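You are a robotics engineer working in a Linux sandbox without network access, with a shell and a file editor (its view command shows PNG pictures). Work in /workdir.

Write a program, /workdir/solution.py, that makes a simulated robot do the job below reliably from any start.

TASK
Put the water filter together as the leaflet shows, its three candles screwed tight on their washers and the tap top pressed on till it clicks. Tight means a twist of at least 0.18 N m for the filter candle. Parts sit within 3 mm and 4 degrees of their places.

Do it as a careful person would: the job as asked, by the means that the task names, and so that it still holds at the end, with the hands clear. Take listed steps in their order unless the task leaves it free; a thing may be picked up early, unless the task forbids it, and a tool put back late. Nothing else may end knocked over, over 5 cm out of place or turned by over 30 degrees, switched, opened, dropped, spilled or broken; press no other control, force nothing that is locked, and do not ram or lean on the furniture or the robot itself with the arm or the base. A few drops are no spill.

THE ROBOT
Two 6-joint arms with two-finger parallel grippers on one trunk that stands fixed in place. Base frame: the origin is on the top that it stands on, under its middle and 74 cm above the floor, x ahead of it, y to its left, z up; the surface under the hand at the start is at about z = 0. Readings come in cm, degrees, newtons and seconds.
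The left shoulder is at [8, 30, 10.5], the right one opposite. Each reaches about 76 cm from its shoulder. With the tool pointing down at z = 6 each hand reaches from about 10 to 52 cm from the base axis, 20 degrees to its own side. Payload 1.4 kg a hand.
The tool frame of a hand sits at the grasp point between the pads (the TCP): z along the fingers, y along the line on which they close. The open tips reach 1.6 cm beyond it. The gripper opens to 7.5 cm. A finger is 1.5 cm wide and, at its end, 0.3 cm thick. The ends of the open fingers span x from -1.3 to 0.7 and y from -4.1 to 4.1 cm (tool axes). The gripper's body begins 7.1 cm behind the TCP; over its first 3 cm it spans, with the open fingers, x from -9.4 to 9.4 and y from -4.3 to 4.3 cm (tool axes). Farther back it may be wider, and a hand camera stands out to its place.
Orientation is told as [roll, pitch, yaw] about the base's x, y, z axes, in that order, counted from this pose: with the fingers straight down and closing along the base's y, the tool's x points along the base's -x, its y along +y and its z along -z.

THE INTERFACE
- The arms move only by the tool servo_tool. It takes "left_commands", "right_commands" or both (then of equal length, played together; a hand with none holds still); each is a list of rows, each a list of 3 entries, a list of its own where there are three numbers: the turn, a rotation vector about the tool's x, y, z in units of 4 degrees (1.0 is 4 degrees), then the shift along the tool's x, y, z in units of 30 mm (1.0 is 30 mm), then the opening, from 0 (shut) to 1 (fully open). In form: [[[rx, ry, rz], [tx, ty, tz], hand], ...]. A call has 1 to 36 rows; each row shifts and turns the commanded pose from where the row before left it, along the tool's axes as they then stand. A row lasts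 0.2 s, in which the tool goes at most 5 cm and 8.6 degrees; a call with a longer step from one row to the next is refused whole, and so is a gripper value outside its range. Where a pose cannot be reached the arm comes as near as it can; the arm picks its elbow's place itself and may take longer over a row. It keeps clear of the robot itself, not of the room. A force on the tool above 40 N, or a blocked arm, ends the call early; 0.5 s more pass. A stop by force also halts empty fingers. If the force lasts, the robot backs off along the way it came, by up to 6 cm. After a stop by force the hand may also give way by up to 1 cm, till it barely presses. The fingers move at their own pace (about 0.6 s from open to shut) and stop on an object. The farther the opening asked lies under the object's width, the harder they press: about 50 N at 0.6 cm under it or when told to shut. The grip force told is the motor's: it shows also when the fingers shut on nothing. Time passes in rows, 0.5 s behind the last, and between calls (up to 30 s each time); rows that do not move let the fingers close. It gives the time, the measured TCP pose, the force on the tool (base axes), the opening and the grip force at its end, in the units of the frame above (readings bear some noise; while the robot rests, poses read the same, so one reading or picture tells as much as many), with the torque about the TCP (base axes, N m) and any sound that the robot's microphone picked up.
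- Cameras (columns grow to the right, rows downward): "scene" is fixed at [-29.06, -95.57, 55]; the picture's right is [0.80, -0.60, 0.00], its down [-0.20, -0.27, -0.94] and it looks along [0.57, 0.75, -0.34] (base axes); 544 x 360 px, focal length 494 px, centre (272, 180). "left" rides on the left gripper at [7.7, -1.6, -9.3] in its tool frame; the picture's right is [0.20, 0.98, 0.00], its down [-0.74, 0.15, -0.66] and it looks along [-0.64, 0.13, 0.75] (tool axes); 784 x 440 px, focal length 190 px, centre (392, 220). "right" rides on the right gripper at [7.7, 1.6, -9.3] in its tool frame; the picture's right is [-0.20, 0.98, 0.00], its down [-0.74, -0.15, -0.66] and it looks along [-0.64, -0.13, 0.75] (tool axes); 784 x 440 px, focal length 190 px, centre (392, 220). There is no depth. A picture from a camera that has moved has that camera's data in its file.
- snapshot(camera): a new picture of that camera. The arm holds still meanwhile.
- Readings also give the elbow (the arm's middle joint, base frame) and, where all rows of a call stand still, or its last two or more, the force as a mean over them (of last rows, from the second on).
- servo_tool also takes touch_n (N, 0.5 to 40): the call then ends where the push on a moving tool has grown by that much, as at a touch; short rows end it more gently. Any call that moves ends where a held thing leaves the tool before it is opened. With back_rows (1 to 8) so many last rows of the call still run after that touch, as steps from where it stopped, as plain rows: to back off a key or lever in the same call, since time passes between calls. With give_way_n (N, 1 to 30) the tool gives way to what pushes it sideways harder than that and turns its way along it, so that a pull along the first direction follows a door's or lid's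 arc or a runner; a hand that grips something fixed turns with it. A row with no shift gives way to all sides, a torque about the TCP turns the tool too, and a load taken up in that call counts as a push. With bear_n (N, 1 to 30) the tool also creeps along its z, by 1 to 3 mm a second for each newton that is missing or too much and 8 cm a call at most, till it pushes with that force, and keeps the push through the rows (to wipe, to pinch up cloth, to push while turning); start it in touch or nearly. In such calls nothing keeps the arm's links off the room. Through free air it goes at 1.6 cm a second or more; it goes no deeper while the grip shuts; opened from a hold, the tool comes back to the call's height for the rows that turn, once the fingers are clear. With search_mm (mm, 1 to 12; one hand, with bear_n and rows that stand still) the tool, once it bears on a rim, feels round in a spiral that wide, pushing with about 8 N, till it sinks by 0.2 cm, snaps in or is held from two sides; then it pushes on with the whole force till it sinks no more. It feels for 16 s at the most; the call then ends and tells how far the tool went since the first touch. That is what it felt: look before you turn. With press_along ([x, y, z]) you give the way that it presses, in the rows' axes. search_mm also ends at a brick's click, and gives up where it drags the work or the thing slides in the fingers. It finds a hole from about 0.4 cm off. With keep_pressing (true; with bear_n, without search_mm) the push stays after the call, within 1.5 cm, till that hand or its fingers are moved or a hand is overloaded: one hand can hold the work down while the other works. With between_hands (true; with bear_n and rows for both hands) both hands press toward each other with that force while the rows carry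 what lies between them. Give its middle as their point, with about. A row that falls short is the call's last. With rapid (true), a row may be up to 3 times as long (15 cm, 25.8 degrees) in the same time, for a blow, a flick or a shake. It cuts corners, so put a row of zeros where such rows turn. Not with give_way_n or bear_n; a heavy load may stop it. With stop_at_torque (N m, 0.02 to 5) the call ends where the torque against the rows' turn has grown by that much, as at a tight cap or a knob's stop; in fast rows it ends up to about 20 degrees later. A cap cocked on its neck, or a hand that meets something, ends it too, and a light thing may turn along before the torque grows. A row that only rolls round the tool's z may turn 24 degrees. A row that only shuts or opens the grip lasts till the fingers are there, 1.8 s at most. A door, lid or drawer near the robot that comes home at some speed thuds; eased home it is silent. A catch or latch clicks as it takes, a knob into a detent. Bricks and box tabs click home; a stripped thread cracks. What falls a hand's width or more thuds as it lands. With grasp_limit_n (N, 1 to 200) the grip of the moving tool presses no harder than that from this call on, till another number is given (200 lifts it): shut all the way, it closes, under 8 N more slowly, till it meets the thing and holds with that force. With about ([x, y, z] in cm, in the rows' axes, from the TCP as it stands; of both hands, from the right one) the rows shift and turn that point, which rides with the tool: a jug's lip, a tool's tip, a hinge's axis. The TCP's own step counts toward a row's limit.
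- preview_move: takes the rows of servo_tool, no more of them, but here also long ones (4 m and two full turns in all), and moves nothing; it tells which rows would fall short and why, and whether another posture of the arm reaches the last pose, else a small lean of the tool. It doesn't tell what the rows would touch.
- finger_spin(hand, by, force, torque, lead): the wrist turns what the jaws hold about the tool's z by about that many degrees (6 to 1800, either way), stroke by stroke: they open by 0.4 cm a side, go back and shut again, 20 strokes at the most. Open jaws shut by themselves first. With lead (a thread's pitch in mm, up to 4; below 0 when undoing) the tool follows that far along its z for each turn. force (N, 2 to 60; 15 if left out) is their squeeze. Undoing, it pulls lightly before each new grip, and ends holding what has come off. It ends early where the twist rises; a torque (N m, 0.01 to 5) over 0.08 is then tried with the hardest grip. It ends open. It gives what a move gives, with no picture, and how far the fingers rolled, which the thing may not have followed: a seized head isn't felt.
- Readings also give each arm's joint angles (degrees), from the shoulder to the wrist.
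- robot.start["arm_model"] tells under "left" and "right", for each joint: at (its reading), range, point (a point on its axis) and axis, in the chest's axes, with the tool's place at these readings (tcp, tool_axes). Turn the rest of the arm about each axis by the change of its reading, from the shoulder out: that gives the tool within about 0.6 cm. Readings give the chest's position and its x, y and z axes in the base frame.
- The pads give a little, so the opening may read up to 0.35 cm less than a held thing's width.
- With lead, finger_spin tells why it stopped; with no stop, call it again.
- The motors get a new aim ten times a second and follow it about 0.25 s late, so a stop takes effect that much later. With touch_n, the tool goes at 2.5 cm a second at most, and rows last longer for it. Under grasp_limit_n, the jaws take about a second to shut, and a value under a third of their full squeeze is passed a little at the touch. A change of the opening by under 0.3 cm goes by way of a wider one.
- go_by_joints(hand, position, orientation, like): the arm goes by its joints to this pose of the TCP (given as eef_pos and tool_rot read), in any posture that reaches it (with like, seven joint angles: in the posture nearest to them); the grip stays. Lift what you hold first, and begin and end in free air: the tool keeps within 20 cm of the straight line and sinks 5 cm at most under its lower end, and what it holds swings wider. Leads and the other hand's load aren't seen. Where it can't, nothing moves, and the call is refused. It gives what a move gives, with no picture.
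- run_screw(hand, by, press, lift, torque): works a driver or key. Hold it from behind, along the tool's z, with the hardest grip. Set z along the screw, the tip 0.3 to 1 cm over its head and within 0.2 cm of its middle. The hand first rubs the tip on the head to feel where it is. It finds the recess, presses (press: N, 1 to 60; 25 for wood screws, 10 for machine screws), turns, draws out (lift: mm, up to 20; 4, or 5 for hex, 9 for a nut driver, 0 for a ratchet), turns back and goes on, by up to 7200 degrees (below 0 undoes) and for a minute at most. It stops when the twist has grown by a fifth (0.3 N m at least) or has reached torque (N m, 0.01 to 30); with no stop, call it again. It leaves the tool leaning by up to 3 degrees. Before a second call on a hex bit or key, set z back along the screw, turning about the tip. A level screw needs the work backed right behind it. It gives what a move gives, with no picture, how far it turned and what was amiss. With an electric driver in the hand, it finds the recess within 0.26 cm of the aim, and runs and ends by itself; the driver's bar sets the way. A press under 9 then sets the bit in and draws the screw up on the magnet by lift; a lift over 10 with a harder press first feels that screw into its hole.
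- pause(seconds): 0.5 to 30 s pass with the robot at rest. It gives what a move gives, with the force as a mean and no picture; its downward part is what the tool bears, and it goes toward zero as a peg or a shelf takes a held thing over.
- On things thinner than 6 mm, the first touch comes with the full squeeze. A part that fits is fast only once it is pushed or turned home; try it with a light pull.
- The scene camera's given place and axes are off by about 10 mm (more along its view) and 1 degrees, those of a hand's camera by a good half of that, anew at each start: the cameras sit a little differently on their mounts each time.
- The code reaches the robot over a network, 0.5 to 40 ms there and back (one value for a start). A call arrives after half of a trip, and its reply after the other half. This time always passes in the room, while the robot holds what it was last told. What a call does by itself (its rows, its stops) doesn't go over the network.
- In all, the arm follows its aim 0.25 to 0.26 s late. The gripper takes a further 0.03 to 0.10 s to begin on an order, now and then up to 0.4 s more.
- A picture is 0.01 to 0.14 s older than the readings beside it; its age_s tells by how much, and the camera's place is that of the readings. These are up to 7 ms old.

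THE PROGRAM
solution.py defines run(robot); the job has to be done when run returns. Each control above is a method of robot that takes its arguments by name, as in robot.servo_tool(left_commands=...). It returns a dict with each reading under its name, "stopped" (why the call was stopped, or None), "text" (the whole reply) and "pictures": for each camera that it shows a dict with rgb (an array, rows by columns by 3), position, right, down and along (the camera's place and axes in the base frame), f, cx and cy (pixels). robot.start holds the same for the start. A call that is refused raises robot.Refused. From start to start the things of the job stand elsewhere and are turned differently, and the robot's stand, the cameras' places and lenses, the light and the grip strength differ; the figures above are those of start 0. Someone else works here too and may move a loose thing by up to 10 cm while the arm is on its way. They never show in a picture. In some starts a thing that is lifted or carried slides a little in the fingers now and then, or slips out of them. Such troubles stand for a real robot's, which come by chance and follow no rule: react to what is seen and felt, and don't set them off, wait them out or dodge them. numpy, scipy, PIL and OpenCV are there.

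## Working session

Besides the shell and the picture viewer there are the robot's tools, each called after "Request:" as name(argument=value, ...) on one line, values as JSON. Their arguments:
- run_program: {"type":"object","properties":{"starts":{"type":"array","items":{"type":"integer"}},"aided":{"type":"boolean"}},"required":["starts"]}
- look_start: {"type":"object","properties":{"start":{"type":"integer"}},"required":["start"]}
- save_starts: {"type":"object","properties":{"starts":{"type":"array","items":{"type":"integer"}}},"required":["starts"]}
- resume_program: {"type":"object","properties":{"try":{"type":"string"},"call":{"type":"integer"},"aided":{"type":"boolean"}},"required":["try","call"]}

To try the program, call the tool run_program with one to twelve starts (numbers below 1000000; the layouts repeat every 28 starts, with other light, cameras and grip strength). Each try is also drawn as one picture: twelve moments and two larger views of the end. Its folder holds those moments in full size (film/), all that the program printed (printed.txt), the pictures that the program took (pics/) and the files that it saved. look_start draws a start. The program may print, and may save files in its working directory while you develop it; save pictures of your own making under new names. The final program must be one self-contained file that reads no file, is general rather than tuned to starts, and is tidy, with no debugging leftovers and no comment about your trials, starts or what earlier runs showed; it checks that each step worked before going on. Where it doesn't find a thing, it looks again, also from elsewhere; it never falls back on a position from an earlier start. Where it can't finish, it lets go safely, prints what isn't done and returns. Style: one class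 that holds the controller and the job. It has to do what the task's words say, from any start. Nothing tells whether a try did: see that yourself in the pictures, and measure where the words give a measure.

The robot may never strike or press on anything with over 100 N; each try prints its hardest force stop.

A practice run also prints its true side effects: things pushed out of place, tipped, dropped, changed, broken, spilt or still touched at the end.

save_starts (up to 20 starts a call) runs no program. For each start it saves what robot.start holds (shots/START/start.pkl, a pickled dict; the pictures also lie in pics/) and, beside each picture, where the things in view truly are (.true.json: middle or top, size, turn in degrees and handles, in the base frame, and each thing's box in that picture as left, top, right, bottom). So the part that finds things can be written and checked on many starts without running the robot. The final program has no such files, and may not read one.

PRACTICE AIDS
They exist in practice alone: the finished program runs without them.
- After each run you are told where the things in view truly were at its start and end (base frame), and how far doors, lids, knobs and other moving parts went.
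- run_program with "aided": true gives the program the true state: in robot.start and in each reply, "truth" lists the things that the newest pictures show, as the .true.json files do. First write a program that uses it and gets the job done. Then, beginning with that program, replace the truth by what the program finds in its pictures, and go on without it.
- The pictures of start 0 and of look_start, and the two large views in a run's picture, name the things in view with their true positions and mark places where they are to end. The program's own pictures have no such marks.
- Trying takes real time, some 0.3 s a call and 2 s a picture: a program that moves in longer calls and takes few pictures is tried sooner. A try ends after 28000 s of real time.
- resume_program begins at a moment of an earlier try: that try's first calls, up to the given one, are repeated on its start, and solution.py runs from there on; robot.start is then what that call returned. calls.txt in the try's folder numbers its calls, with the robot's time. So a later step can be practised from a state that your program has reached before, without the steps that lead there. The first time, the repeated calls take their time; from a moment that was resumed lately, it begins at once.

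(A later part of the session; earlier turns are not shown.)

```bash
cd /workdir; cat build.sh; wc -l src/*; ls dev | head -80
```

```text
#!/bin/bash
# build.sh [extra files] : concatenates src into solution.py
cd /workdir; cat src/*.py "$@" > solution.py; python3 -m py_compile solution.py
   215 src/a_geometry.py
   186 src/b_parts.py
   291 src/c_vision.py
   131 src/d_class.py
   331 src/e_seeing.py
   371 src/f_moving.py
   173 src/g_planning.py
   191 src/h_handling.py
    88 src/i_screwing.py
   148 src/j_job.py
  2125 total
_e.py
_q.py
aims.py
armov.py
armpics.py
ba.py
body.pkl
calls.py
cast.py
col.py
det.py
det2.py
det3.py
det4.py
dump.py
ed.py
endoff.py
err.py
err2.py
errs.py
finger.py
fit0.py
harness.py
held.py
k.py
kin.py
layouts.py
layouts2.py
lib.py
lk.py
mc.py
mkq.py
mnt.py
mnt2.py
mounts.pkl
msgs.py
n.sh
ov.py
plans.py
rect.py
refind.py
rq.py
s.sh
seatz.py
shapes0.py
sheet.py
slips.py
study.pkl
sv.py
t1.py
t10.py
t11.py
t12.py
t13.py
t14.py
t15.py
t16.py
t17.py
t18.py
t19.py
t2.py
t20.py
t21.py
t22.py
t23.py
t24.py
t25.py
t26.py
t27.py
t28.py
t29.py
t3.py
t4.py
t40.py
t41.py
t42.py
t43.py
t44.py
t5.py
t50.py
```

```bash
cd /workdir; cat src/a_geometry.py src/b_parts.py
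```

```text
"""Puts a candle water filter together with two arms, in the order of its leaflet.

The hand cameras match the outlines of the parts. One Kalman filter turns these
matches into the poses of the parts and the errors of the arms and cameras.
Lengths are in cm, poses are 4 x 4 matrices, angles are in degrees unless they
belong to a small motion (a shift and a rotation vector in radians).
"""
from types import SimpleNamespace as Record

import cv2
import numpy as np
from numpy.linalg import inv, norm, solve
from scipy.ndimage import distance_transform_edt
from scipy.sparse.csgraph import dijkstra
from scipy.spatial.transform import Rotation

DEG = np.pi / 180


# ---------------------------------------------------------------- geometry

def turn(axis, degrees):
    """Pose(s) turned about x, y or z (axis 0, 1 or 2)."""
    a, i, j = np.radians(degrees), (axis + 1) % 3, (axis + 2) % 3
    T = np.zeros(np.shape(a) + (4, 4)) + np.eye(4)
    T[..., i, i] = T[..., j, j] = np.cos(a)
    T[..., j, i], T[..., i, j] = np.sin(a), -np.sin(a)
    return T


def shift(x, y, z):
    T = np.zeros(np.broadcast(x, y, z).shape + (4, 4)) + np.eye(4)
    T[..., 0, 3], T[..., 1, 3], T[..., 2, 3] = x, y, z
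    return T


def as_pose(motion):
    T = shift(*motion[:3])
    T[:3, :3] = Rotation.from_rotvec(motion[3:]).as_matrix()
    return T


def as_motion(T):
    return np.r_[T[:3, 3], Rotation.from_matrix(T[:3, :3]).as_rotvec()]


def between(start, end, length, degrees):
    """Poses that lead straight from one pose to another, in steps of at most this length and turn."""
    motion = as_motion(inv(start) @ end)
    count = int(max(norm(motion[:3]) / length, norm(motion[3:]) / DEG / degrees)) + 1
    return [start @ as_pose(motion * (k + 1) / count) for k in range(count)]


def adjoint(T):
    """Maps a small motion in the frame T to one in the frame that T is given in."""
    R = T[:3, :3]
    return np.block([[R, np.cross(T[:3, 3], R.T).T], [np.zeros((3, 3)), R]])


def apply(T, points):
    return np.asarray(points) @ T[..., :3, :3].swapaxes(-1, -2) + (T[:3, 3] if T.ndim == 2 else T[..., None, :3, 3])


def unit(v):
    return v / np.maximum(norm(v, axis=-1, keepdims=True), 1e-9)


def heading(v):
    return np.degrees(np.arctan2(v[..., 1], v[..., 0]))


def lean(T):
    """Angle between a frame's z and the vertical."""
    return np.degrees(np.arccos(np.clip(abs(T[..., 2, 2]), 0, 1)))


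def grid(*axes):
    return np.stack(np.meshgrid(*axes, indexing="ij"), -1).reshape(-1, len(axes))


def spread(shifts, degrees):
    """Covariance of a small motion with these deviations."""
    return np.diag(np.r_[np.ones(3) * shifts, np.ones(3) * degrees * DEG] ** 2)


# ---------------------------------------------------------------- the robot

SIDES = {"left": 1, "right": -1}
LINKS = [((0, 0, 0), 2), ((2, 0, 0), 1), ((0, 0, 26.4), 1), ((-6, 0, 24.5), 1), ((0, 0, 7.4), 0), ((0, 0, 0), 2)]
WRIST_TO_TOOL = shift(4.4, 0, 16.63)
JOINT_MIDDLE = np.array([0, 15, 88.5, 0, 0, 0])
JOINT_RANGE = np.array([148, 103, 86.5, 85, 88, 118])
JOINT_WEIGHTS = np.array([1, 1, 0.8, 0.5, 0.4, 0.3])
DOWN = np.diag([-1.0, 1, -1, 1])
FULL_GAP = 7.5
PINCH = shift(0.15, 0, 1.15)
PARKED = {"left": np.array([15.0, -30, 80, 78, 0, 0]), "right": np.array([-40.0, -30, 80, 78, 0, 0])}
OTHER = {"left": "right", "right": "left"}
TABLE = grid(np.arange(-10, 85.0), np.arange(-75, 100.0)).reshape(95, 175, 2)


def shoulder(hand):
    return shift(6, 30 * SIDES[hand], 10.5)


def tool_pose(yaw, tilt):
    """Fingers closing level, heading for yaw and tilted that way from straight down."""
    return turn(2, yaw) @ turn(1, -np.asarray(tilt)) @ DOWN


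def link_frames(hand, q):
    """Frames of the six joints and of the tool."""
    T, frames = shoulder(hand), []
    for i, (offset, axis) in enumerate(LINKS):
        T = T @ shift(*offset) @ turn(axis, q[..., i])
        frames.append(T)
    return frames + [T @ WRIST_TO_TOOL]


def joint_angles(hand, T):
    """Elbow-up joint angles for tool pose(s); out of reach, those of the stretched arm."""
    W = inv(shoulder(hand)) @ T @ inv(WRIST_TO_TOOL)
    swing = heading(W[..., :2, 3])
    W = turn(2, -swing) @ W
    pitch = np.arctan2(W[..., 0, 2], W[..., 2, 2]) % (2 * np.pi)
    r, z = W[..., 0, 3] - 2 - 7.4 * np.sin(pitch), W[..., 2, 3] - 7.4 * np.cos(pitch)
    upper, fore = 26.4, np.hypot(6, 24.5)
    bend = np.arccos(np.clip((r * r + z * z - upper ** 2 - fore ** 2) / (2 * upper * fore), -1, 1))
    raised = np.arctan2(r, z) - np.arctan2(fore * np.sin(bend), upper + fore * np.cos(bend))
    elbow = bend + np.arctan2(6, 24.5)
    return np.degrees(np.stack([swing * DEG, raised, elbow, pitch - raised - elbow,
                                -np.arcsin(W[..., 1, 2]), np.arctan2(W[..., 1, 0], W[..., 1, 1])], -1))


def joint_margin(q):
    """How far an arm is from its joints' ends, from full stretch and from having its wrist over its shoulder."""
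    upper, fore, wrist = np.moveaxis(np.cumsum(q[..., 1:4], -1) * DEG, -1, 0)
    radius = 2 + 26.4 * np.sin(upper) + 24.5 * np.sin(fore) - 6 * np.cos(fore) + 7.4 * np.sin(wrist)
    return np.minimum((JOINT_RANGE - abs(q - JOINT_MIDDLE)).min(-1), np.minimum((q[..., 2] - 26) / 3, 2 * radius - 8))


def travel(start, end):
    """The cost of a move from one set of joint angles to another."""
    return norm((end - start) * JOINT_WEIGHTS, axis=-1) + 12


def passing_distances(nodes, q):
    """How near the straight move between each two sets of joint angles comes to q."""
    points = (nodes - q) * JOINT_WEIGHTS
    squares = (points ** 2).sum(1)[:, None]
    ahead = squares - points @ points.T
    share = np.clip(ahead / (ahead + ahead.T + 1e-9), 0, 1)
    return np.sqrt(abs(squares - 2 * share * ahead + share ** 2 * (ahead + ahead.T)))


def joint_twists(frames):
    """Small motion of the world frame for each degree that a joint turns."""
    axes = np.stack([T[..., :3, axis] for T, (_, axis) in zip(frames, LINKS)], -2)
    points = np.stack([T[..., :3, 3] for T in frames[:6]], -2)
    return np.concatenate([np.cross(points, axes), axes], -1) * DEG


def joint_error_terms(hand, q, slack):
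    """What a joint's error depends on: offset, two terms of its angle, load, backlash, drift."""
    frames = link_frames(hand, q)
    twists = joint_twists(frames)
    mass_centre = apply(frames[6], [(-4, 0, -13)])
    load = (twists[..., :3] + np.cross(twists[..., 3:], mass_centre))[..., 2] / (15 * DEG)
    a, one = (q - [0, 0, 95, 55, 0, 0]) * DEG, np.ones_like(q)
    return np.stack([one, np.sin(a), np.cos(a) - 1, load, one * slack, one], -2)


JOINT_DRIFT = np.array([0.07, 0.07, 0.08, 0.12, 0.12, 0.15])
JOINT_ERRORS = np.array([[1.5, 1.5, 1.5, 2, 2, 2], [1.0] * 6, [1.0] * 6, [0.3, 0.3, 0.4, 0.7, 0.7, 0.7],
                         [0.08] * 6, JOINT_DRIFT])


def finger_pieces(gap):
    """Corners of the convex pieces that make up the two fingers, in the tool frame."""
    def section(z, thick):
        inner, back = 0.04 * (1.6 - z) - 0.05, -0.51 - 0.886 * (1.6 - z)
        return [(0.7, inner, z), (0.7, thick, z), (back, inner, z), (back, min(thick, 0.26 + 0.1 * (1.6 - z)), z)]
    tip, knee, root = section(1.6, 0.25), section(-0.7, 0.56), section(-4.9, 2.23)
    return np.array([(np.array(piece) + [0, gap / 2, 0]) * [1, side, 1]
                     for side in (-1, 1) for piece in (tip + knee, knee + root)])


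def beads(start, end, count):
    """Spheres (x, y, z, radius) along a line."""
    return np.linspace(start, end, count)


def hand_spheres(hand, gap):
    """Spheres that fill the fingers, the gripper's body and the camera, in the tool frame."""
    finger = np.vstack([beads((0.55, 0.12, 1.45, 0.16), (0.4, 0.33, -0.7, 0.3), 5),
                        beads((0.1, 0.7, -1.8, 0.6), (-0.4, 1.3, -5.2, 1.1), 4),
                        beads((-0.4, 0.12, 1.45, 0.16), (-5.1, 0.5, -4.0, 0.4), 8),
                        beads((-6.0, 0.8, -5.0, 0.8), (-8.6, 0.8, -6.2, 0.9), 3),
                        beads((-1.2, 0.5, -1.5, 0.5), (-3.2, 1.1, -5.2, 1.1), 3)]) + [0, gap / 2, 0, 0]
    body = np.c_[grid([-7.7, -4.4, -1], [-2.9, 0, 2.9], [-8.3]), np.full(9, 2.0)]
    y = -1.6 * SIDES[hand]
    return np.vstack([finger, finger * [1, -1, 1, 1], body, beads((2, y, -10.5, 0.7), (6.5, y, -10.4, 0.7), 4),
                      [(8.4, y, -10.2, 1.8)], beads((-4.4, 0, -12, 3.3), (-4.4, 0, -17, 3.6), 2)])


# Spheres that fill the arm's links, by the number of the joint that carries them.
LINK_SPHERES = {0: np.array([(0, 0, -6, 6), (1, 0, 0, 5.5)]),
                1: beads((0, 0, 5, 4.5), (0, 0, 26.4, 4.8), 6),
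                2: np.vstack([[(-3.5, 0, 2, 6)], beads((-5, 0, 6.5, 5.2), (-6, 0, 17, 5.4), 4),
                              beads((-6, 0, 20.8, 5.6), (-6, 0, 24.5, 5.2), 2)]),
                3: np.array([(-4, 0, 2.5, 3.2), (-7.5, 0, 7.4, 3.5), (-4, 0, 7.4, 3.5)])}
# The room's fixed neighbour of the arms: the camera pole between them.
POLE_SPHERES = beads((0, 0, 2, 4), (-6, 0, 50, 3), 12)
# The room that the robot keeps free over the ends of its arms' foot plates (upright rings, as for the parts).
FEET = [(6, y, -9, 4.8, 0, 4) for y in (-38, -22, 22, 38)]


# ---------------------------------------------------------------- the parts

WOOD, WALL, WHITE, BLUE, RED, BLACK, GREY, CREAM, SHADE, VAGUE, CLEAR = range(11)
COLOURS = np.array([(130, 108, 86), (125, 126, 118), (185, 183, 177), (50, 85, 150), (170, 40, 35), (35, 35, 37),
                    (85, 85, 88), (175, 165, 143), (105, 105, 103), [np.nan] * 3, (24, 62, 165)])
TRANSMISSION = np.array([0.66, 0.79, 0.88])


def lathe(profile, at=(0, 0, 0), axis=(0, 0, 1)):
    """Cone bands (origin, axis, r0, z0, r1, z1, colour) through points (r, z[, colour from here on])."""
    bands, colour = [], None
    for a, b in zip(profile, profile[1:]):
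        colour = a[2] if len(a) > 2 else colour
        bands.append([*at, *axis, *a[:2], *b[:2], colour])
    return np.array(bands, float)


def three(radius):
    return [turn(2, a)[:3, 0] * radius for a in (0, 120, 240)]


TAP, PINS, STUDS = (-12.23, 0, 0), three(9.31), three(-4.2)
SHAPES = {
    "base": np.vstack([
        lathe([(0, 0, WHITE), (8.55, 0), (7.96, 4.95), (0, 4.95)]),
        lathe([(7.96, 4.95, CLEAR), (7.96, 15.93)]),
        lathe([(0, 4.13, WHITE), (.48, 4.13), (.66, 5.55), (.91, 5.55), (1.11, 5.85), (1.11, 6.77), (1.36, 6.77),
               (1.36, 7.07), (1.11, 7.07), (1.11, 7.97), (1.01, 8.07), (.73, 8.07, SHADE), (.68, 6.3), (0, 6.3)], TAP),
        lathe([(1.26, 8, WHITE), (1.26, 8.3), (.64, 8.3), (.64, 11.1)], (0, 0, 6.1), (-1, 0, 0)),
        *[lathe([(.28, 15.94, BLUE), (.28, 17.1), (.1, 17.35), (0, 17.35)], p) for p in PINS],
        *[lathe([(0, 15.2, VAGUE), (1.45, 15.2), (1.45, 15.94), (.8, 15.94, WHITE), (0, 15.94)], p * .98) for p in PINS]]),
    "deck": np.vstack([
        lathe([(0, 0, WHITE), (7.6, 0), (7.6, .65), (8.39, .65), (8.39, 2.07), (8.14, 2.07), (8.14, 1.1),
               (.69, 1.1), (.69, 4.04), (.59, 4.14), (0, 4.14)]),
        *[lathe([(.81, 1.1, GREY), (.81, 2.58), (.59, 2.83), (0, 2.83)], p) for p in STUDS],
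        *[lathe([(.4, .76, WHITE), (.85, .76), (.85, 1.14), (.4, 1.14), (.4, .76)], p) for p in PINS]]),
    "lid": lathe([(3.62, .6, BLUE), (7.5, .6), (7.5, 0), (7.6, 0), (7.6, .6), (8.16, .6), (8.16, .89), (4, 1.3),
                  (4, 2.57), (3.62, 2.57), (3.62, .6)]),
    "cap": lathe([(0, 0, BLUE), (2.8, 0), (2.8, .7), (4.09, .7), (4.09, .9), (1.06, 1.1), (1.06, 2.73),
                  (.91, 2.88), (0, 2.88)]),
    "candle": lathe([(0, 0, BLUE), (2.26, 0), (2.36, .1), (2.36, 1.17, CREAM), (2.29, 1.22), (2.29, 6.14),
                     (1.99, 6.75), (1.37, 6.75, BLUE), (1.37, 8.14), (1.17, 8.34), (0, 8.34)]),
    "strainer": lathe([(0, 0, WHITE), (3.3, 0), (3.3, 1.73), (3.99, 1.73), (3.99, 2.72), (3.15, 2.72, SHADE),
                       (3.15, .46), (0, .46)]),
    "tap top": lathe([(0, 0, BLUE), (1.44, 0), (1.49, .05), (1.49, 2.46), (1.34, 2.61), (.75, 2.61), (.75, 3),
                      (.6, 3.15), (0, 3.15)]),
    "washer": lathe([(.89, 0, BLACK), (1.8, 0), (1.8, .7), (.89, .7), (.89, 0)]),
    "seal": lathe([(0, 0, RED), (.49, 0), (.64, .15), (.64, 2.51), (0, 2.51)]),
    "tank": lathe([(7.89, 0, CLEAR), (7.89, 11.15)]),
}
COUNTS = {kind: 3 if kind in ("washer", "candle") else 1 for kind in SHAPES}
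# The angle after which a part looks the same again, for those that are not simply round.
PERIODS = {"base": 360, "deck": 120}
# A part shows from above as a ring: colour, height, inner and outer radius.
MARKS = {"base": ("pale", 4.95, 0, 8), "deck": ("white", 1.6, 0, 8.4), "lid": ("blue", 1.1, 3.6, 8.2),
         "cap": ("blue", 1, 0, 4.1), "candle": ("blue", 7.6, 0, 1.5), "strainer": ("white", 2.2, 2.5, 4),
         "tap top": ("blue", 1.5, 0, 1.7), "washer": ("black", .4, .8, 1.8), "seal": ("red", 1.25, 0, .8),
         "tank": ("tinted", 5.6, 0, 8)}
# The parts that may come to lie on their sides, and how they show then.
FALLEN_MARKS = {"seal": ("red", .9, 0, 1), "tap top": ("blue", 1.5, 0, 1.8), "candle": ("cream", 3, 0, 2.8)}
# What the hand must keep clear of, as upright rings: x, y, inner and outer radius, bottom, top.
SOLIDS = {kind: np.array(rings, float) for kind, rings in {
    "base": [(0, 0, -9, 8.5, 0, 5), (0, 0, 7.8, 8.1, 5, 16), (-12.23, 0, -9, 1.3, 4.1, 8.1),
             (-9.5, 0, -9, 1.3, 4.9, 7.3), *[(x, y, -9, 1, 15.2, 17.5) for x, y, _ in PINS]],
    "deck": [(0, 0, -9, 8.4, 0, 1.1), (0, 0, 8.1, 8.4, 1.1, 2.1), (0, 0, -9, .7, 1.1, 4.2),
             *[(x, y, -9, .8, 1.1, 2.85) for x, y, _ in STUDS], *[(x, y, -9, .9, .7, 1.2) for x, y, _ in PINS]],
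    "lid": [(0, 0, 3.6, 8.2, 0, 1.2), (0, 0, 3.6, 4, 1.2, 2.7)],
    "cap": [(0, 0, -9, 4.1, 0, 1.1), (0, 0, -9, 1.1, 1.1, 3)],
    "candle": [(0, 0, -9, 2.35, 0, 6.75), (0, 0, -9, 1.4, 6.75, 8.4)],
    "strainer": [(0, 0, -9, 3.3, 0, .5), (0, 0, 3.1, 4, .5, 2.8)],
    "tap top": [(0, 0, -9, 1.5, 0, 3.2)],
    "washer": [(0, 0, -9, 1.8, 0, .8)],
    "seal": [(0, 0, -9, .65, 0, 2.5)],
    "tank": [(0, 0, 7.75, 8, 0, 11.2)],
}.items()}


def bounding_ball(kind):
    rings = SOLIDS[kind]
    half = rings[:, 5].max() / 2
    return np.array([0, 0, half]), np.hypot((norm(rings[:, :2], axis=1) + rings[:, 3]).max(), half) + 0.1


def lies(T):
    return lean(T) > 60


def stands(T):
    return T[2, 2] > 0.5


def squared(T):
    """The pose without its small tilt and its turn about its own axis."""
    return shift(*T[:3, 3]) @ (turn(2, heading(T[:2, 2])) @ turn(1, 90) if lies(T) else turn(1, 180 * (T[2, 2] < 0)))


def middle(kind, T):
    return apply(T, bounding_ball(kind)[0])


def on_table(kind, poses):
    """Poses of a part that is turned like this and touches the table, with its middle over the origin."""
    centre, upward = bounding_ball(kind)[0], abs(poses[:, 2, 2])
    height = centre[2] * upward + SOLIDS[kind][0, 3] * np.sqrt(np.maximum(1 - upward ** 2, 0))
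    return shift(0, 0, height) @ shift(*-(poses[:, :3, :3] @ centre + poses[:, :3, 3]).T) @ poses


def rests(kind):
    """The poses in which a part may come to rest: upright, on its head, or lying any way."""
    return on_table(kind, np.array([np.eye(4), turn(1, 180), *turn(2, np.arange(0, 360, 15)) @ turn(1, 90)]))


def on_level(kind, T, shifts, degrees):
    """Covariance of the pose of a part that slides and turns on what it rests on; on its head it may also lean."""
    A, tilt = adjoint(inv(T) @ shift(*middle(kind, T))), 0.1 if stands(T) or lies(T) else 6
    return A @ spread([shifts, shifts, 0.02], [tilt, tilt, degrees]) @ A.T


def solids(kind, T):
    """The upright rings that a part at this pose fills."""
    rings = SOLIDS[kind]
    if lies(T):
        radius, length = rings[0, 3], rings[:, 5].max()
        return np.array([(x, y, -9, radius, z - radius, z + radius)
                         for x, y, z in apply(T, np.linspace((0, 0, 0.1 * length), (0, 0, 0.85 * length), 3))])
    return np.c_[apply(T, rings[:, :3] * [1, 1, 0])[:, :2], rings[:, 2:4], rings[:, 4:] + T[2, 3] * stands(T)]


def part_spheres(kind):
    """Small spheres on the rims of a part that is carried."""
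    circles = [(x, y, outer, z) for x, y, _, outer, bottom, top in SOLIDS[kind] if outer > 0.82 or not x
               for z in np.linspace(bottom, top, 2 + int((top - bottom) / 3))]
    return np.array([(x + (r - 0.1) * np.cos(a), y + (r - 0.1) * np.sin(a), z, 0.1) for x, y, r, z in circles
                     for a in np.linspace(0, 2 * np.pi, 4 + int(3 * r), endpoint=False)])


def make_hold(radius, low, width, play, skew=0, ahead=0.0):
    """How a part is held: the radius of the pinched wall (0: across its middle), the height of the fingertips, the
    width between them, how much wider they come and go, how askew they may close, and how far past its middle."""
    return Record(radius=radius, low=low, width=width, play=play, skew=skew, ahead=ahead)


HOLDS = {"seal": make_hold(0, 1.6, 1.28, 1.6, skew=20), "tap top": make_hold(0, 1.0, 2.98, 1.6, skew=14),
         "deck": make_hold(0, 2.2, 1.38, 1.8), "washer": make_hold(0, .12, 3.6, 1.5),
         "candle": make_hold(0, 7.0, 2.74, 1.6, skew=6), "tank": make_hold(7.89, 9.3, .3, 2.4, ahead=.4),
         "lid": make_hold(3.81, 1.45, .45, 2.0), "strainer": make_hold(3.57, 1.8, .85, 1.8),
         "cap": make_hold(0, 1.3, 2.12, 1.6)}
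# How a part that has fallen over is held in order to be laid down another way.
SIDE_HOLDS = {"seal": make_hold(0, .12, 1.28, 2.0, skew=40), "tap top": make_hold(0, .7, 2.98, 1.8, skew=10),
              "candle": make_hold(0, 1.4, 4.58, 1.8, skew=12)}
# How the filter is held by its tap, with or without the tap top, in order to be slid along the table.
TAP_HOLD = make_hold(0, 6.4, 2.98, 1.6)
# Where each part goes: on which part, at which height, from how far above that it must be led in,
# and how far it may be canted as it is put there, since it then drops flat by itself.
SEATS = {kind: Record(on=on, height=height, entry=entry, cant=cant) for kind, (on, height, entry, cant) in {
    "seal": ("base", 6.8, 1.3, 0), "tap top": ("base", 7.1, 2.25, 0), "deck": ("base", 15.3, 1.35, 0),
    "washer": ("deck", 1.1, 1.75, 0), "candle": ("deck", 2.5, .35, 0), "tank": ("deck", 1.1, 1.0, 0),
    "lid": ("tank", 10.55, .6, 4), "strainer": ("lid", .96, 1.65, 8), "cap": ("strainer", 2.12, .65, 12)}.items()}
LOOSE_FITS = ("strainer", "cap")
THREAD_END, PITCH = 1.9, 0.2
STEPS = ["seal", "tap top", "deck", *["washer"] * 3, *["candle"] * 3, "tank", "lid", "strainer", "cap"]
TILTS, YAWS = np.arange(-48, 73, 4.0), np.arange(-180, 180, 10.0)


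def grip_pose(hold, tilt, side=1, roll=0):
    """The tool in the frame of the part that it holds, heading along that frame's x."""
    a = np.asarray(tilt) * DEG
    pinch = shift(hold.ahead, side * hold.radius, hold.low + 0.55 * abs(np.sin(a)) + 0.45 * np.cos(a))
    return pinch @ turn(0, roll) @ tool_pose(0, tilt) @ inv(PINCH)


def cant_worth(kind, cant):
    """What is left of a grip's ease if the part has to drop flat from this cant."""
    return 1 - SOLIDS[kind][:, 3].max() ** 2 * cant / 500


def make_seat(on, place):
    return Record(on=on, place=place, pose=shift(*place))


def stances(hold, leaning):
    """The sides and rolls with which a part can be held, the plainest first."""
    rolls = np.array([0, -0.5, 0.5, -1, 1]) * hold.skew if leaning and hold.skew else [0]
    return grid([1, -1] if hold.radius else [1], rolls)
```

```bash
cd /workdir; cat src/c_vision.py src/d_class.py
```

```text
# ---------------------------------------------------------------- pictures of the parts

FAR = 999


def tone(rgb):
    """Brightness and two hues on a log scale, so that the light cancels out of their differences."""
    log = np.log(rgb + 12.0)
    return np.stack([log.mean(-1) * 0.45, log[..., 2] - log[..., 0], (log[..., 0] - log[..., 1]) * 0.6], -1)


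def project(view, points):
    return points[..., :2] / np.maximum(points[..., 2:], 1e-3) * view.focal + view.centre


def rays_through(view, camera, pixels):
    return unit(np.c_[(pixels - view.centre) / view.focal, np.ones(len(pixels))]) @ camera[:3, :3].T


def sample(image, pixels, border=cv2.BORDER_REPLICATE):
    pixels = np.clip(pixels, -9, 9999).astype("f4")
    return cv2.remap(image, pixels[..., 0], pixels[..., 1], cv2.INTER_LINEAR, borderMode=border)


def unhidden(view, pixels):
    """Which pixels lie in the picture and off the hand."""
    return sample(view.free, pixels[None], cv2.BORDER_CONSTANT)[0] > 0.5


def opened(mask, size):
    """The mask without its specks and strips of less than this size."""
    return cv2.morphologyEx(mask.astype("u1"), cv2.MORPH_OPEN, np.ones((size, size), "u1")) > 0


def sharpness(way, height):
    """From 0 to 1: how well a camera at this height shows the table that far off."""
    return np.clip((62 - np.hypot(way, height)) / 37, 0, 1) * np.clip(2.7 - way / height, 0, 1)


def band_normals(bands):
    along = unit(bands[:, 8:10] - bands[:, 6:8])
    return along[:, 1], -along[:, 0]


def band_hits(bands, eye, rays):
    """Both distances at which each ray meets each band, or infinity."""
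    o = eye - bands[:, :3]
    oz, dz = (o * bands[:, 3:6]).sum(1), rays @ bands[:, 3:6].T
    A, B, C = 1 - dz * dz, rays @ o.T - dz * oz, (o * o).sum(1) - oz * oz
    nr, nz = band_normals(bands)
    e, g = nr * bands[:, 6] + nz * (bands[:, 7] - oz), nz * dz
    square = nr * nr * (B * B - A * C) + A * e * e + 2 * B * e * g + C * g * g
    root = abs(nr) * np.sqrt(np.maximum(square, 0))
    t = (np.array([-root, root]) - (nr * nr * B + e * g)) / (nr * nr * A - g * g + 1e-15)
    dr, dh = np.sqrt(np.maximum(A * t * t + 2 * B * t + C, 0)) - bands[:, 6], oz + t * dz - bands[:, 7]
    along, length = dh * nr - dr * nz, norm(bands[:, 8:10] - bands[:, 6:8], axis=1)
    hit = (square >= 0) & (t > 0) & (along >= 0) & (along <= length) & (abs(dr * nr + dh * nz) < 1e-3)
    return np.where(hit, t, np.inf)


def render(view, camera, scene, pixels):
    """At each pixel: the colour, the depth, the scene's nearest entry (-1: none) and the clear walls before it."""
    eye, rays = camera[:3, 3], rays_through(view, camera, pixels)
    depth = -eye[2] / np.minimum(rays[:, 2], -1e-3)
    cells = (eye + depth[:, None] * rays)[None, :, 1::-1] - TABLE[0, 0, ::-1]
    arms = sample(view.arms, pixels[None].round())[0]
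    paint = np.where((rays[:, 2] < -0.1) & (sample(view.table, cells)[0] > 0.5) & (arms == FAR), WOOD, WALL)
    depth, owner, panes = np.minimum(depth, arms), np.full(len(rays), -1), []
    for number, (kind, T) in enumerate(scene):
        centre, radius = bounding_ball(kind)
        way = apply(T, centre) - eye
        i = np.flatnonzero((way @ way - np.maximum(rays @ way, 0) ** 2) < radius ** 2)
        if not len(i):
            continue
        bands = SHAPES[kind]
        t, clear = band_hits(bands, apply(inv(T), eye), rays[i] @ T[:3, :3]), bands[:, 10] == CLEAR
        if clear.any():
            panes.append((number, i, t[:, :, clear]))
        t = np.where(clear, np.inf, t.min(0))
        nearer = t.min(1) < depth[i]
        i, t = i[nearer], t[nearer]
        depth[i], paint[i], owner[i] = t.min(1), bands[t.argmin(1), 10], number
    layers = np.zeros(len(rays))
    for number, i, t in panes:
        crossed = (t < depth[i, None]).sum((0, 2))
        layers[i] += crossed
        owner[i[(crossed > 0) & (owner[i] < 0)]] = number
    through = TRANSMISSION ** layers[:, None]
    return through * COLOURS[paint] + (1 - through) * COLOURS[CLEAR], depth, owner, layers


def outline(bands, eye):
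    """Points and tangents of the rims and sides that may show as edges from the eye."""
    nr, nz = band_normals(bands)
    joined = np.r_[False, abs(bands[:-1, [0, 1, 2, 8, 9]] - bands[1:, [0, 1, 2, 6, 7]]).sum(1) < 1e-9, False]
    points, tangents = [], []
    for i, band in enumerate(bands):
        origin, axis, (r0, z0, r1, z1) = band[:3], band[3:6], band[6:10]
        ez = (eye - origin) @ axis
        u = eye - origin - ez * axis
        er = norm(u) + 1e-9
        u = u / er
        v = axis[[1, 2, 0]] * u[[2, 0, 1]] - axis[[2, 0, 1]] * u[[1, 2, 0]]
        step, length = 0.02 * np.hypot(er, ez - z0), np.hypot(r1 - r0, z1 - z0)
        cosine = (nr[i] * r0 - nz[i] * (ez - z0)) / (nr[i] * er + 1e-12)
        if length > 0.4 and abs(cosine) < 1 and nr[i] > 0:
            count = int(min(max(length / step, 2), 14))
            s = (np.arange(count)[:, None] + 0.5) / count
            for side in (-1, 1):
                w = cosine * u + side * np.sqrt(1 - cosine ** 2) * v
                points.append(origin + w * (r0 + s * (r1 - r0)) + axis * (z0 + s * (z1 - z0)))
                tangents.append(np.tile((w * (r1 - r0) + axis * (z1 - z0)) / length, (count, 1)))
        for r, z, shared in [(r0, z0, joined[i])] + [(r1, z1, False)] * (not joined[i + 1]):
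            if r < 0.05:
                continue
            count = int(min(max(6.3 * r / step, 12), 64))
            a = (np.arange(count)[:, None] + 0.5) * 2 * np.pi / count
            if shared:
                this, last = (nr[k] * (er * np.cos(a[:, 0]) - r) + nz[k] * (ez - z) > 0 for k in (i, i - 1))
                a = a[(this != last) | (this & (bands[i - 1, 10] != band[10]))]
            points.append(origin + axis * z + r * (np.cos(a) * u + np.sin(a) * v))
            tangents.append(np.cos(a) * v - np.sin(a) * u)
    return np.vstack(points), np.vstack(tangents)


def expected_edges(view, camera, kind, T, others):
    """The part's visible edge points, with their normals and the jumps of tone across them."""
    eye, M = camera[:3, 3], inv(camera) @ T
    points, tangents = outline(SHAPES[kind], apply(inv(T), eye))
    seen = apply(M, points)
    keep = (seen[:, 2] > 2) & unhidden(view, project(view, seen))
    if keep.sum() < 8:
        return None
    points, seen, pixels = points[keep], seen[keep], project(view, seen[keep])
    normals = unit(project(view, seen + 0.01 * tangents[keep] @ M[:3, :3].T) - pixels) @ [[0, 1], [-1, 0]]
    probes = pixels[:, None] + np.array([-1.5, -0.02, 0.02, 1.5])[:, None] * normals[:, None]
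    colour, depth, _, layers = render(view, camera, [(kind, T)] + others, probes.reshape(-1, 2))
    tones = tone(colour).reshape(-1, 4, 3)
    before, size, after = norm(np.diff(tones, axis=1), axis=2).T
    layers, far = layers.reshape(-1, 4)[:, 1:3], norm(seen, axis=1) > 24
    keep = (size > 0.09) & (depth.reshape(-1, 4)[:, 1:3].max(1) > norm(seen, axis=1) - 0.1)
    beyond = (colour == COLOURS[WALL]).all(1).reshape(-1, 4)[:, 1:3]
    if kind == "tank":
        # From close by, its sides shine and show only against the table.
        keep &= far | (np.ptp(layers, axis=1) < 2) | ~beyond.any(1)
    else:
        # A clear wall bends the view of what is close behind it.
        keep &= (before + after < 0.4 * size) & (far | (layers.min(1) == 0))
    # Beyond the bare table there may be anything: a window, a leaflet, an arm. The picture tells what.
    beyond &= kind != "tank"
    beside = sample(view.tone, pixels[:, None] + np.array([[-4], [4]]) * normals[:, None])
    beyond &= norm(beside - tones[:, 1:3], axis=2) > 0.1
    jumps = np.diff(np.where(beyond[..., None], beside, tones[:, 1:3]), axis=1)[:, 0]
    keep &= ~beyond.any(1) | (norm(jumps, axis=1) > 0.17)
    return Record(points=points[keep], normals=normals[keep], jumps=jumps[keep]) if keep.sum() >= 8 else None


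def group_edges(view, camera, group, T, others):
    """Like expected_edges, for parts that sit together at these poses in the frame T."""
    scene, found = [(kind, T @ pose) for kind, pose in group], []
    for i, (_, pose) in enumerate(group):
        edges = expected_edges(view, camera, *scene[i], scene[:i] + scene[i + 1:] + others)
        found += [(apply(pose, edges.points), edges.normals, edges.jumps)] if edges else []
    return Record(**dict(zip(("points", "normals", "jumps"), map(np.vstack, zip(*found))))) if found else None


def pixel_motions(view, M, points):
    """Pixels of points in the frame M, and how they move with a small motion of that frame."""
    seen = apply(M, points)
    slopes = (M[:2, :3] - (seen[:, :2] / seen[:, 2:])[:, :, None] * M[2, :3]) * view.focal / seen[:, 2, None, None]
    return project(view, seen), np.concatenate([slopes, np.cross(points[:, None], slopes)], -1)


def edge_strength(view, pixels, normals, jumps, half=1.2):
    """How much of each expected jump the picture shows at each of that edge's trial pixels."""
    step = sample(view.tone, pixels + half * normals[:, None]) - sample(view.tone, pixels - half * normals[:, None])
    size = norm(jumps, axis=1)[:, None]
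    along = (step @ jumps[:, :, None])[..., 0] / size
    return (along - 0.35 * np.sqrt(np.maximum(np.einsum("ijk,ijk->ij", step, step) - along ** 2, 0))) / size


def edge_offsets(view, pixels, edges, reach):
    """How far along its normal each edge really lies, and whether it was found."""
    trials, normals = np.arange(-reach, reach + 0.1, 0.5), edges.normals[:, None]
    strength = edge_strength(view, pixels[:, None] + trials[:, None] * normals, edges.normals, edges.jumps)
    best = (strength * (1 - 0.4 * (trials / reach) ** 2)).argmax(1)
    found = (strength[np.arange(len(best)), best] > 0.2) & (best > 0) & (best < len(trials) - 1)
    offsets, window = trials[best], np.arange(-2, 2.1, 0.5)
    for _ in range(2):
        line = sample(view.rgb, pixels[:, None] + (offsets[:, None] + window)[..., None] * normals)
        rise = (line[:, -2:] - line[:, :2]).sum(1)
        weights = np.maximum((np.diff(line, axis=1) * rise[:, None]).sum(-1), 0) ** 2 + 1e-6
        offsets = offsets + np.clip(weights @ (window[1:] - 0.25) / weights.sum(1), -0.7, 0.7)
    return offsets, found


def coarse_motion(view, M, edges, prior):
    """The small motion, out of those that the prior allows, that best lays the edges on the picture."""
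    few = np.linspace(0, len(edges.points) - 1, min(len(edges.points), 64)).astype(int)
    pixels, motions = pixel_motions(view, M, edges.points[few])
    normals, root = edges.normals[few], np.linalg.cholesky(prior + 1e-12 * np.eye(6))
    _, sizes, ways = np.linalg.svd((normals[:, None] @ motions)[:, 0] @ root / np.sqrt(len(few)), full_matrices=False)
    step = 1.0
    while np.prod(2 * (3 * sizes // step) + 1) > 5000:
        step *= 1.15
    trials = grid(*[np.arange(-(3 * s // step), 3 * s // step + 1) * step / max(s, 1e-6) for s in sizes])
    trials = trials[norm(trials, axis=1) < 3.5]
    moves = trials @ ways @ root.T
    strength = edge_strength(view, pixels[:, None] + (motions @ moves.T).swapaxes(1, 2), normals,
                             edges.jumps[few], 1.2 * step)
    return moves[(np.clip(strength, -0.1, 0.5).mean(0) - 0.004 * (trials ** 2).sum(1)).argmax()], step


def fit_edges(view, M, edges_at, prior):
    """Fits a model, expected at the pose M in the camera, to the picture.

    Gives its small motion, the information that the picture holds on that (matrix and
    vector), the number of edge points and the share of them that agree, and the same two
    for the marks: those points that show how the model is turned about its z.
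    """
    edges = edges_at(np.eye(4))
    if edges is None:
        return None
    motion, step = coarse_motion(view, M, edges, prior)
    for reach in (1.5 + 1.5 * round(step), 3, 2):
        if reach > 2 and motion.any():
            edges = edges_at(as_pose(motion))
            if edges is None:
                return None
        pixels, motions = pixel_motions(view, M @ as_pose(motion), edges.points)
        rows = (edges.normals[:, None] @ motions)[:, 0]
        offsets, found = edge_offsets(view, pixels, edges, reach)
        wanted, blur = offsets + rows @ motion, np.hypot(0.55, 0.025 * norm(rows[:, :3], axis=1))
        for _ in range(4):
            weights = found / (1 + ((wanted - rows @ motion) * 3 / reach) ** 2) / blur ** 2
            matrix, vector = rows.T @ (rows * weights[:, None]), rows.T @ (weights * wanted)
            motion = prior @ solve(np.eye(6) + matrix @ prior, vector)
    agree = found & (abs(wanted - rows @ motion) < 1.6 * blur)
    marks = abs(rows[:, 5]) > 1.5 * norm(rows[:, :3], axis=1)
    return Record(motion=motion, matrix=matrix, vector=vector, count=len(rows), marks=marks.sum(),
                  misfit=np.where(found, np.minimum(abs(wanted - rows @ motion), 2), 2).mean(),
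                  share=agree.sum() / (len(rows) + found.sum()) * 2,
                  marks_share=agree[marks].sum() / (marks.sum() + found[marks].sum() + 1e-9) * 2)


def explains_better(loose, plain, held):
    """Whether a fit that allows for a mishap is so much better than the plain one that there has been one."""
    if held and loose.count > 0.8 * plain.count and loose.misfit < plain.misfit - 0.22:
        return True
    least = max(min(0.7 + 0.025 * held * loose.surprise, 0.92), plain.share + (-0.03 if plain.surprise > 12 else 0.15))
    return loose.count > 0.6 * plain.count and loose.share > least


def best_turn(view, camera, kind, T, others):
    """The turn about its axis with which a part's off-centre features match the picture best."""
    support, fine = {0: 0}, np.arange(-5, 5.0)
    for yaw in range(0, PERIODS[kind], 10):
        M = inv(camera) @ T @ turn(2, yaw)
        edges = expected_edges(view, camera, kind, camera @ M, others)
        if edges:
            rows = (edges.normals[:, None] @ pixel_motions(view, M, edges.points)[1])[:, 0]
            marks = abs(rows[:, 5]) > 1.5 * norm(rows[:, :3], axis=1)
            if marks.any():
                pixels = project(view, apply(M @ turn(2, fine), edges.points[marks])).swapaxes(0, 1)
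                strength = edge_strength(view, pixels, edges.normals[marks], edges.jumps[marks], 2)
                support.update(zip(yaw + fine, (np.clip(strength, -0.1, 0.5) - 0.12).sum(0)))
    return max(support, key=support.get)


def finger_edges(view, mount, gap):
    """The dark outline of the fingers, for the camera at this mount."""
    pieces = finger_pieces(gap)
    corners = project(view, apply(inv(mount), pieces)).astype("f4")
    hulls = [cv2.convexHull(c, returnPoints=False)[:, 0] for c in corners]
    points, normals = [], []
    for piece, corner, hull in zip(pieces, corners, hulls):
        for a, b in zip(hull, np.roll(hull, -1)):
            normal = unit((corner[b] - corner[a])[::-1] * [1, -1])
            normal *= np.sign(normal @ (corner[a] - corner.mean(0)))
            count = int(norm(corner[b] - corner[a]) / 3) + 1
            for point in piece[a] + (np.arange(count)[:, None] + 0.5) / count * (piece[b] - piece[a]):
                outside = project(view, apply(inv(mount), point)) + normal
                if point[2] > -4.3 and outside[1] < view.centre[1] + 56 and all(
                        cv2.pointPolygonTest(c[h], tuple(outside), False) < 0 for c, h in zip(corners, hulls)):
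                    points.append(point)
                    normals.append(normal)
    if len(points) < 8:
        return None
    return Record(points=np.array(points), normals=np.array(normals), jumps=np.tile([0.4, 0, 0], (len(points), 1)))


# ---------------------------------------------------------------- the job

class Setback(Exception):
    """A step did not work out; the graver that is, the less often it is tried again."""

    def __init__(self, message, gravity=1, regrip=False):
        super().__init__(message)
        self.gravity, self.regrip = gravity, regrip


STRAY = 13  # How far from where it was a lost part is first looked for.
ARM_ERRORS = 48
STATE_SIZE = 2 * (ARM_ERRORS + 6) + 6 * sum(COUNTS.values())


class FilterAssembly:
    """Estimates the scene, moves the arms and does the steps of the leaflet."""

    def __init__(self, robot):
        self.robot, self.reply, self.heard = robot, robot.start, ""
        self.covariance = np.zeros((STATE_SIZE, STATE_SIZE))
        self.arms, self.parts, self.sightings, self.round = {}, [], [], 0
        for number, hand in enumerate(SIDES):
            at, picture = number * (ARM_ERRORS + 6), robot.start["pictures"][hand]
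            read = self.read_pose(hand)
            lens = shift(*picture["position"])
            lens[:3, :3] = Rotation.from_matrix(np.c_[picture["right"], picture["down"], picture["along"]]).as_matrix()
            camera = Record(parent=hand, pose=inv(read) @ lens, at=at + ARM_ERRORS, found=False)
            self.arms[hand] = Record(at=at, errors=np.zeros(ARM_ERRORS), camera=camera, aim=read, trim=np.zeros(6),
                                     q=joint_angles(hand, read), slack=np.zeros(6), gap=FULL_GAP, held=None,
                                     hold=None, parked=PARKED[hand], refused=np.zeros((0, 6)), stumbles=[],
                                     casts=np.ones((3, 3)))
            self.covariance[at:at + 36, at:at + 36] = np.diag(JOINT_ERRORS.ravel() ** 2)
            for block, prior in ((36, spread(0.4, 0.8)), (42, spread(0.3, 1.5)), (ARM_ERRORS, spread([0.4, 0.4, 0.7], 0.45))):
                self.loosen(Record(at=at + block), prior)
        self.footprints, self.coverage = np.zeros(TABLE.shape[:2], bool), np.zeros(TABLE.shape[:2])
        self.table = (TABLE[..., 0] < 76).astype("f4")
        self.wall, self.clutter, self.room, self.sought, self.stray = None, None, None, [], FAR
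        self.rng = np.random.default_rng(0)

    # ------------------------------------------------------------ the estimate

    def read_pose(self, hand):
        roll, pitch, yaw = self.reply[hand + "_tool_rot"]
        return shift(*self.reply[hand + "_eef_pos"]) @ turn(2, yaw) @ turn(1, pitch) @ turn(0, roll) @ DOWN

    def true_frames(self, hand, q, slack=0):
        """Where the joints and the tool really are when the joints read q."""
        errors = self.arms[hand].errors
        foot = shoulder(hand) @ as_pose(errors[36:42]) @ inv(shoulder(hand))
        frames = link_frames(hand, q + (joint_error_terms(hand, q, slack) * errors[:36].reshape(6, 6)).sum(-2))
        frames[6] = frames[6] @ as_pose(errors[42:])
        return [foot @ T for T in frames]

    def joints_for(self, hand, T):
        """The joint readings at which the tool really is at T."""
        read = T
        for _ in range(2):
            q = joint_angles(hand, read)
            read = link_frames(hand, q)[6] @ inv(self.true_frames(hand, q)[6]) @ T
        return joint_angles(hand, read)

    def locate(self, node):
        """Pose of a hand, camera or part (None: the room), and its small motion by the state's errors."""
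        if node is None:
            return np.eye(4), np.zeros((6, STATE_SIZE))
        if not isinstance(node, str):
            T, J = self.locate(node.parent)
            T = T @ node.pose
            J[:, node.at:node.at + 6] += adjoint(T)
            return T, J
        arm, J = self.arms[node], np.zeros((6, STATE_SIZE))
        frames = self.true_frames(node, arm.q, arm.slack)
        by_joints = joint_twists(frames).T[:, None] * joint_error_terms(node, arm.q, arm.slack)
        J[:, arm.at:arm.at + ARM_ERRORS] = np.c_[by_joints.reshape(6, 36), adjoint(shoulder(node)), adjoint(frames[6])]
        return frames[6], J

    def pose(self, node):
        return self.locate(node)[0]

    def relative(self, node, origin):
        """Like locate, but seen from another node, with the small motion in the node's own frame."""
        (T, J), (T0, J0) = self.locate(node), self.locate(origin)
        return inv(T0) @ T, adjoint(inv(T)) @ (J - J0)

    def learn(self, J, matrix, vector):
        """Kalman update with information on the small motion J @ errors."""
        PJ = self.covariance @ J.T
        gain = PJ @ inv(np.eye(len(J)) + matrix @ J @ PJ)
        step = gain @ vector
        self.covariance -= gain @ matrix @ PJ.T
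        self.covariance = (self.covariance + self.covariance.T) / 2
        for arm in self.arms.values():
            arm.errors += step[arm.at:arm.at + ARM_ERRORS]
        for node in self.parts + [arm.camera for arm in self.arms.values()]:
            node.pose = node.pose @ as_pose(step[node.at:node.at + 6])

    def loosen(self, node, covariance):
        self.covariance[node.at:node.at + 6, node.at:node.at + 6] += covariance

    def put(self, part, parent, pose, covariance):
        """Forgets what was known of a part's pose and starts from this one."""
        part.parent, part.pose, part.missed = parent, pose, 0
        self.covariance[part.at:part.at + 6], self.covariance[:, part.at:part.at + 6] = 0, 0
        self.loosen(part, covariance)

    def attach(self, part, parent):
        """From now on the part moves with this parent."""
        part.pose, J = self.relative(part, parent)
        A = np.eye(STATE_SIZE)
        A[part.at:part.at + 6] = J
        part.parent, self.covariance = parent, A @ self.covariance @ A.T

    def take_reading(self, reply, hand, path):
        """Follows an arm that was led along these joint angles and has come to rest."""
        self.reply, self.heard, arm = reply, self.heard + (reply.get("heard") or ""), self.arms[hand]
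        q = joint_angles(hand, self.read_pose(hand))
        if abs(q - arm.q).max() > 0.15 or len(path) > 2:
            for change in np.diff([arm.q, *path[:-2], q], axis=0):
                arm.slack = np.clip(arm.slack + change / 0.3, -1, 1)
            kept, drift = 0.9 * np.exp(-abs(q - arm.q).max() / 25), slice(arm.at + 30, arm.at + 36)
            arm.errors[30:36] *= kept
            self.covariance[drift] *= kept
            self.covariance[:, drift] *= kept
            self.covariance[drift, drift] += (1 - kept ** 2) * np.diag(JOINT_DRIFT ** 2)
        arm.q = q

    def all_of(self, kind):
        return [part for part in self.parts if part.kind == kind]
```

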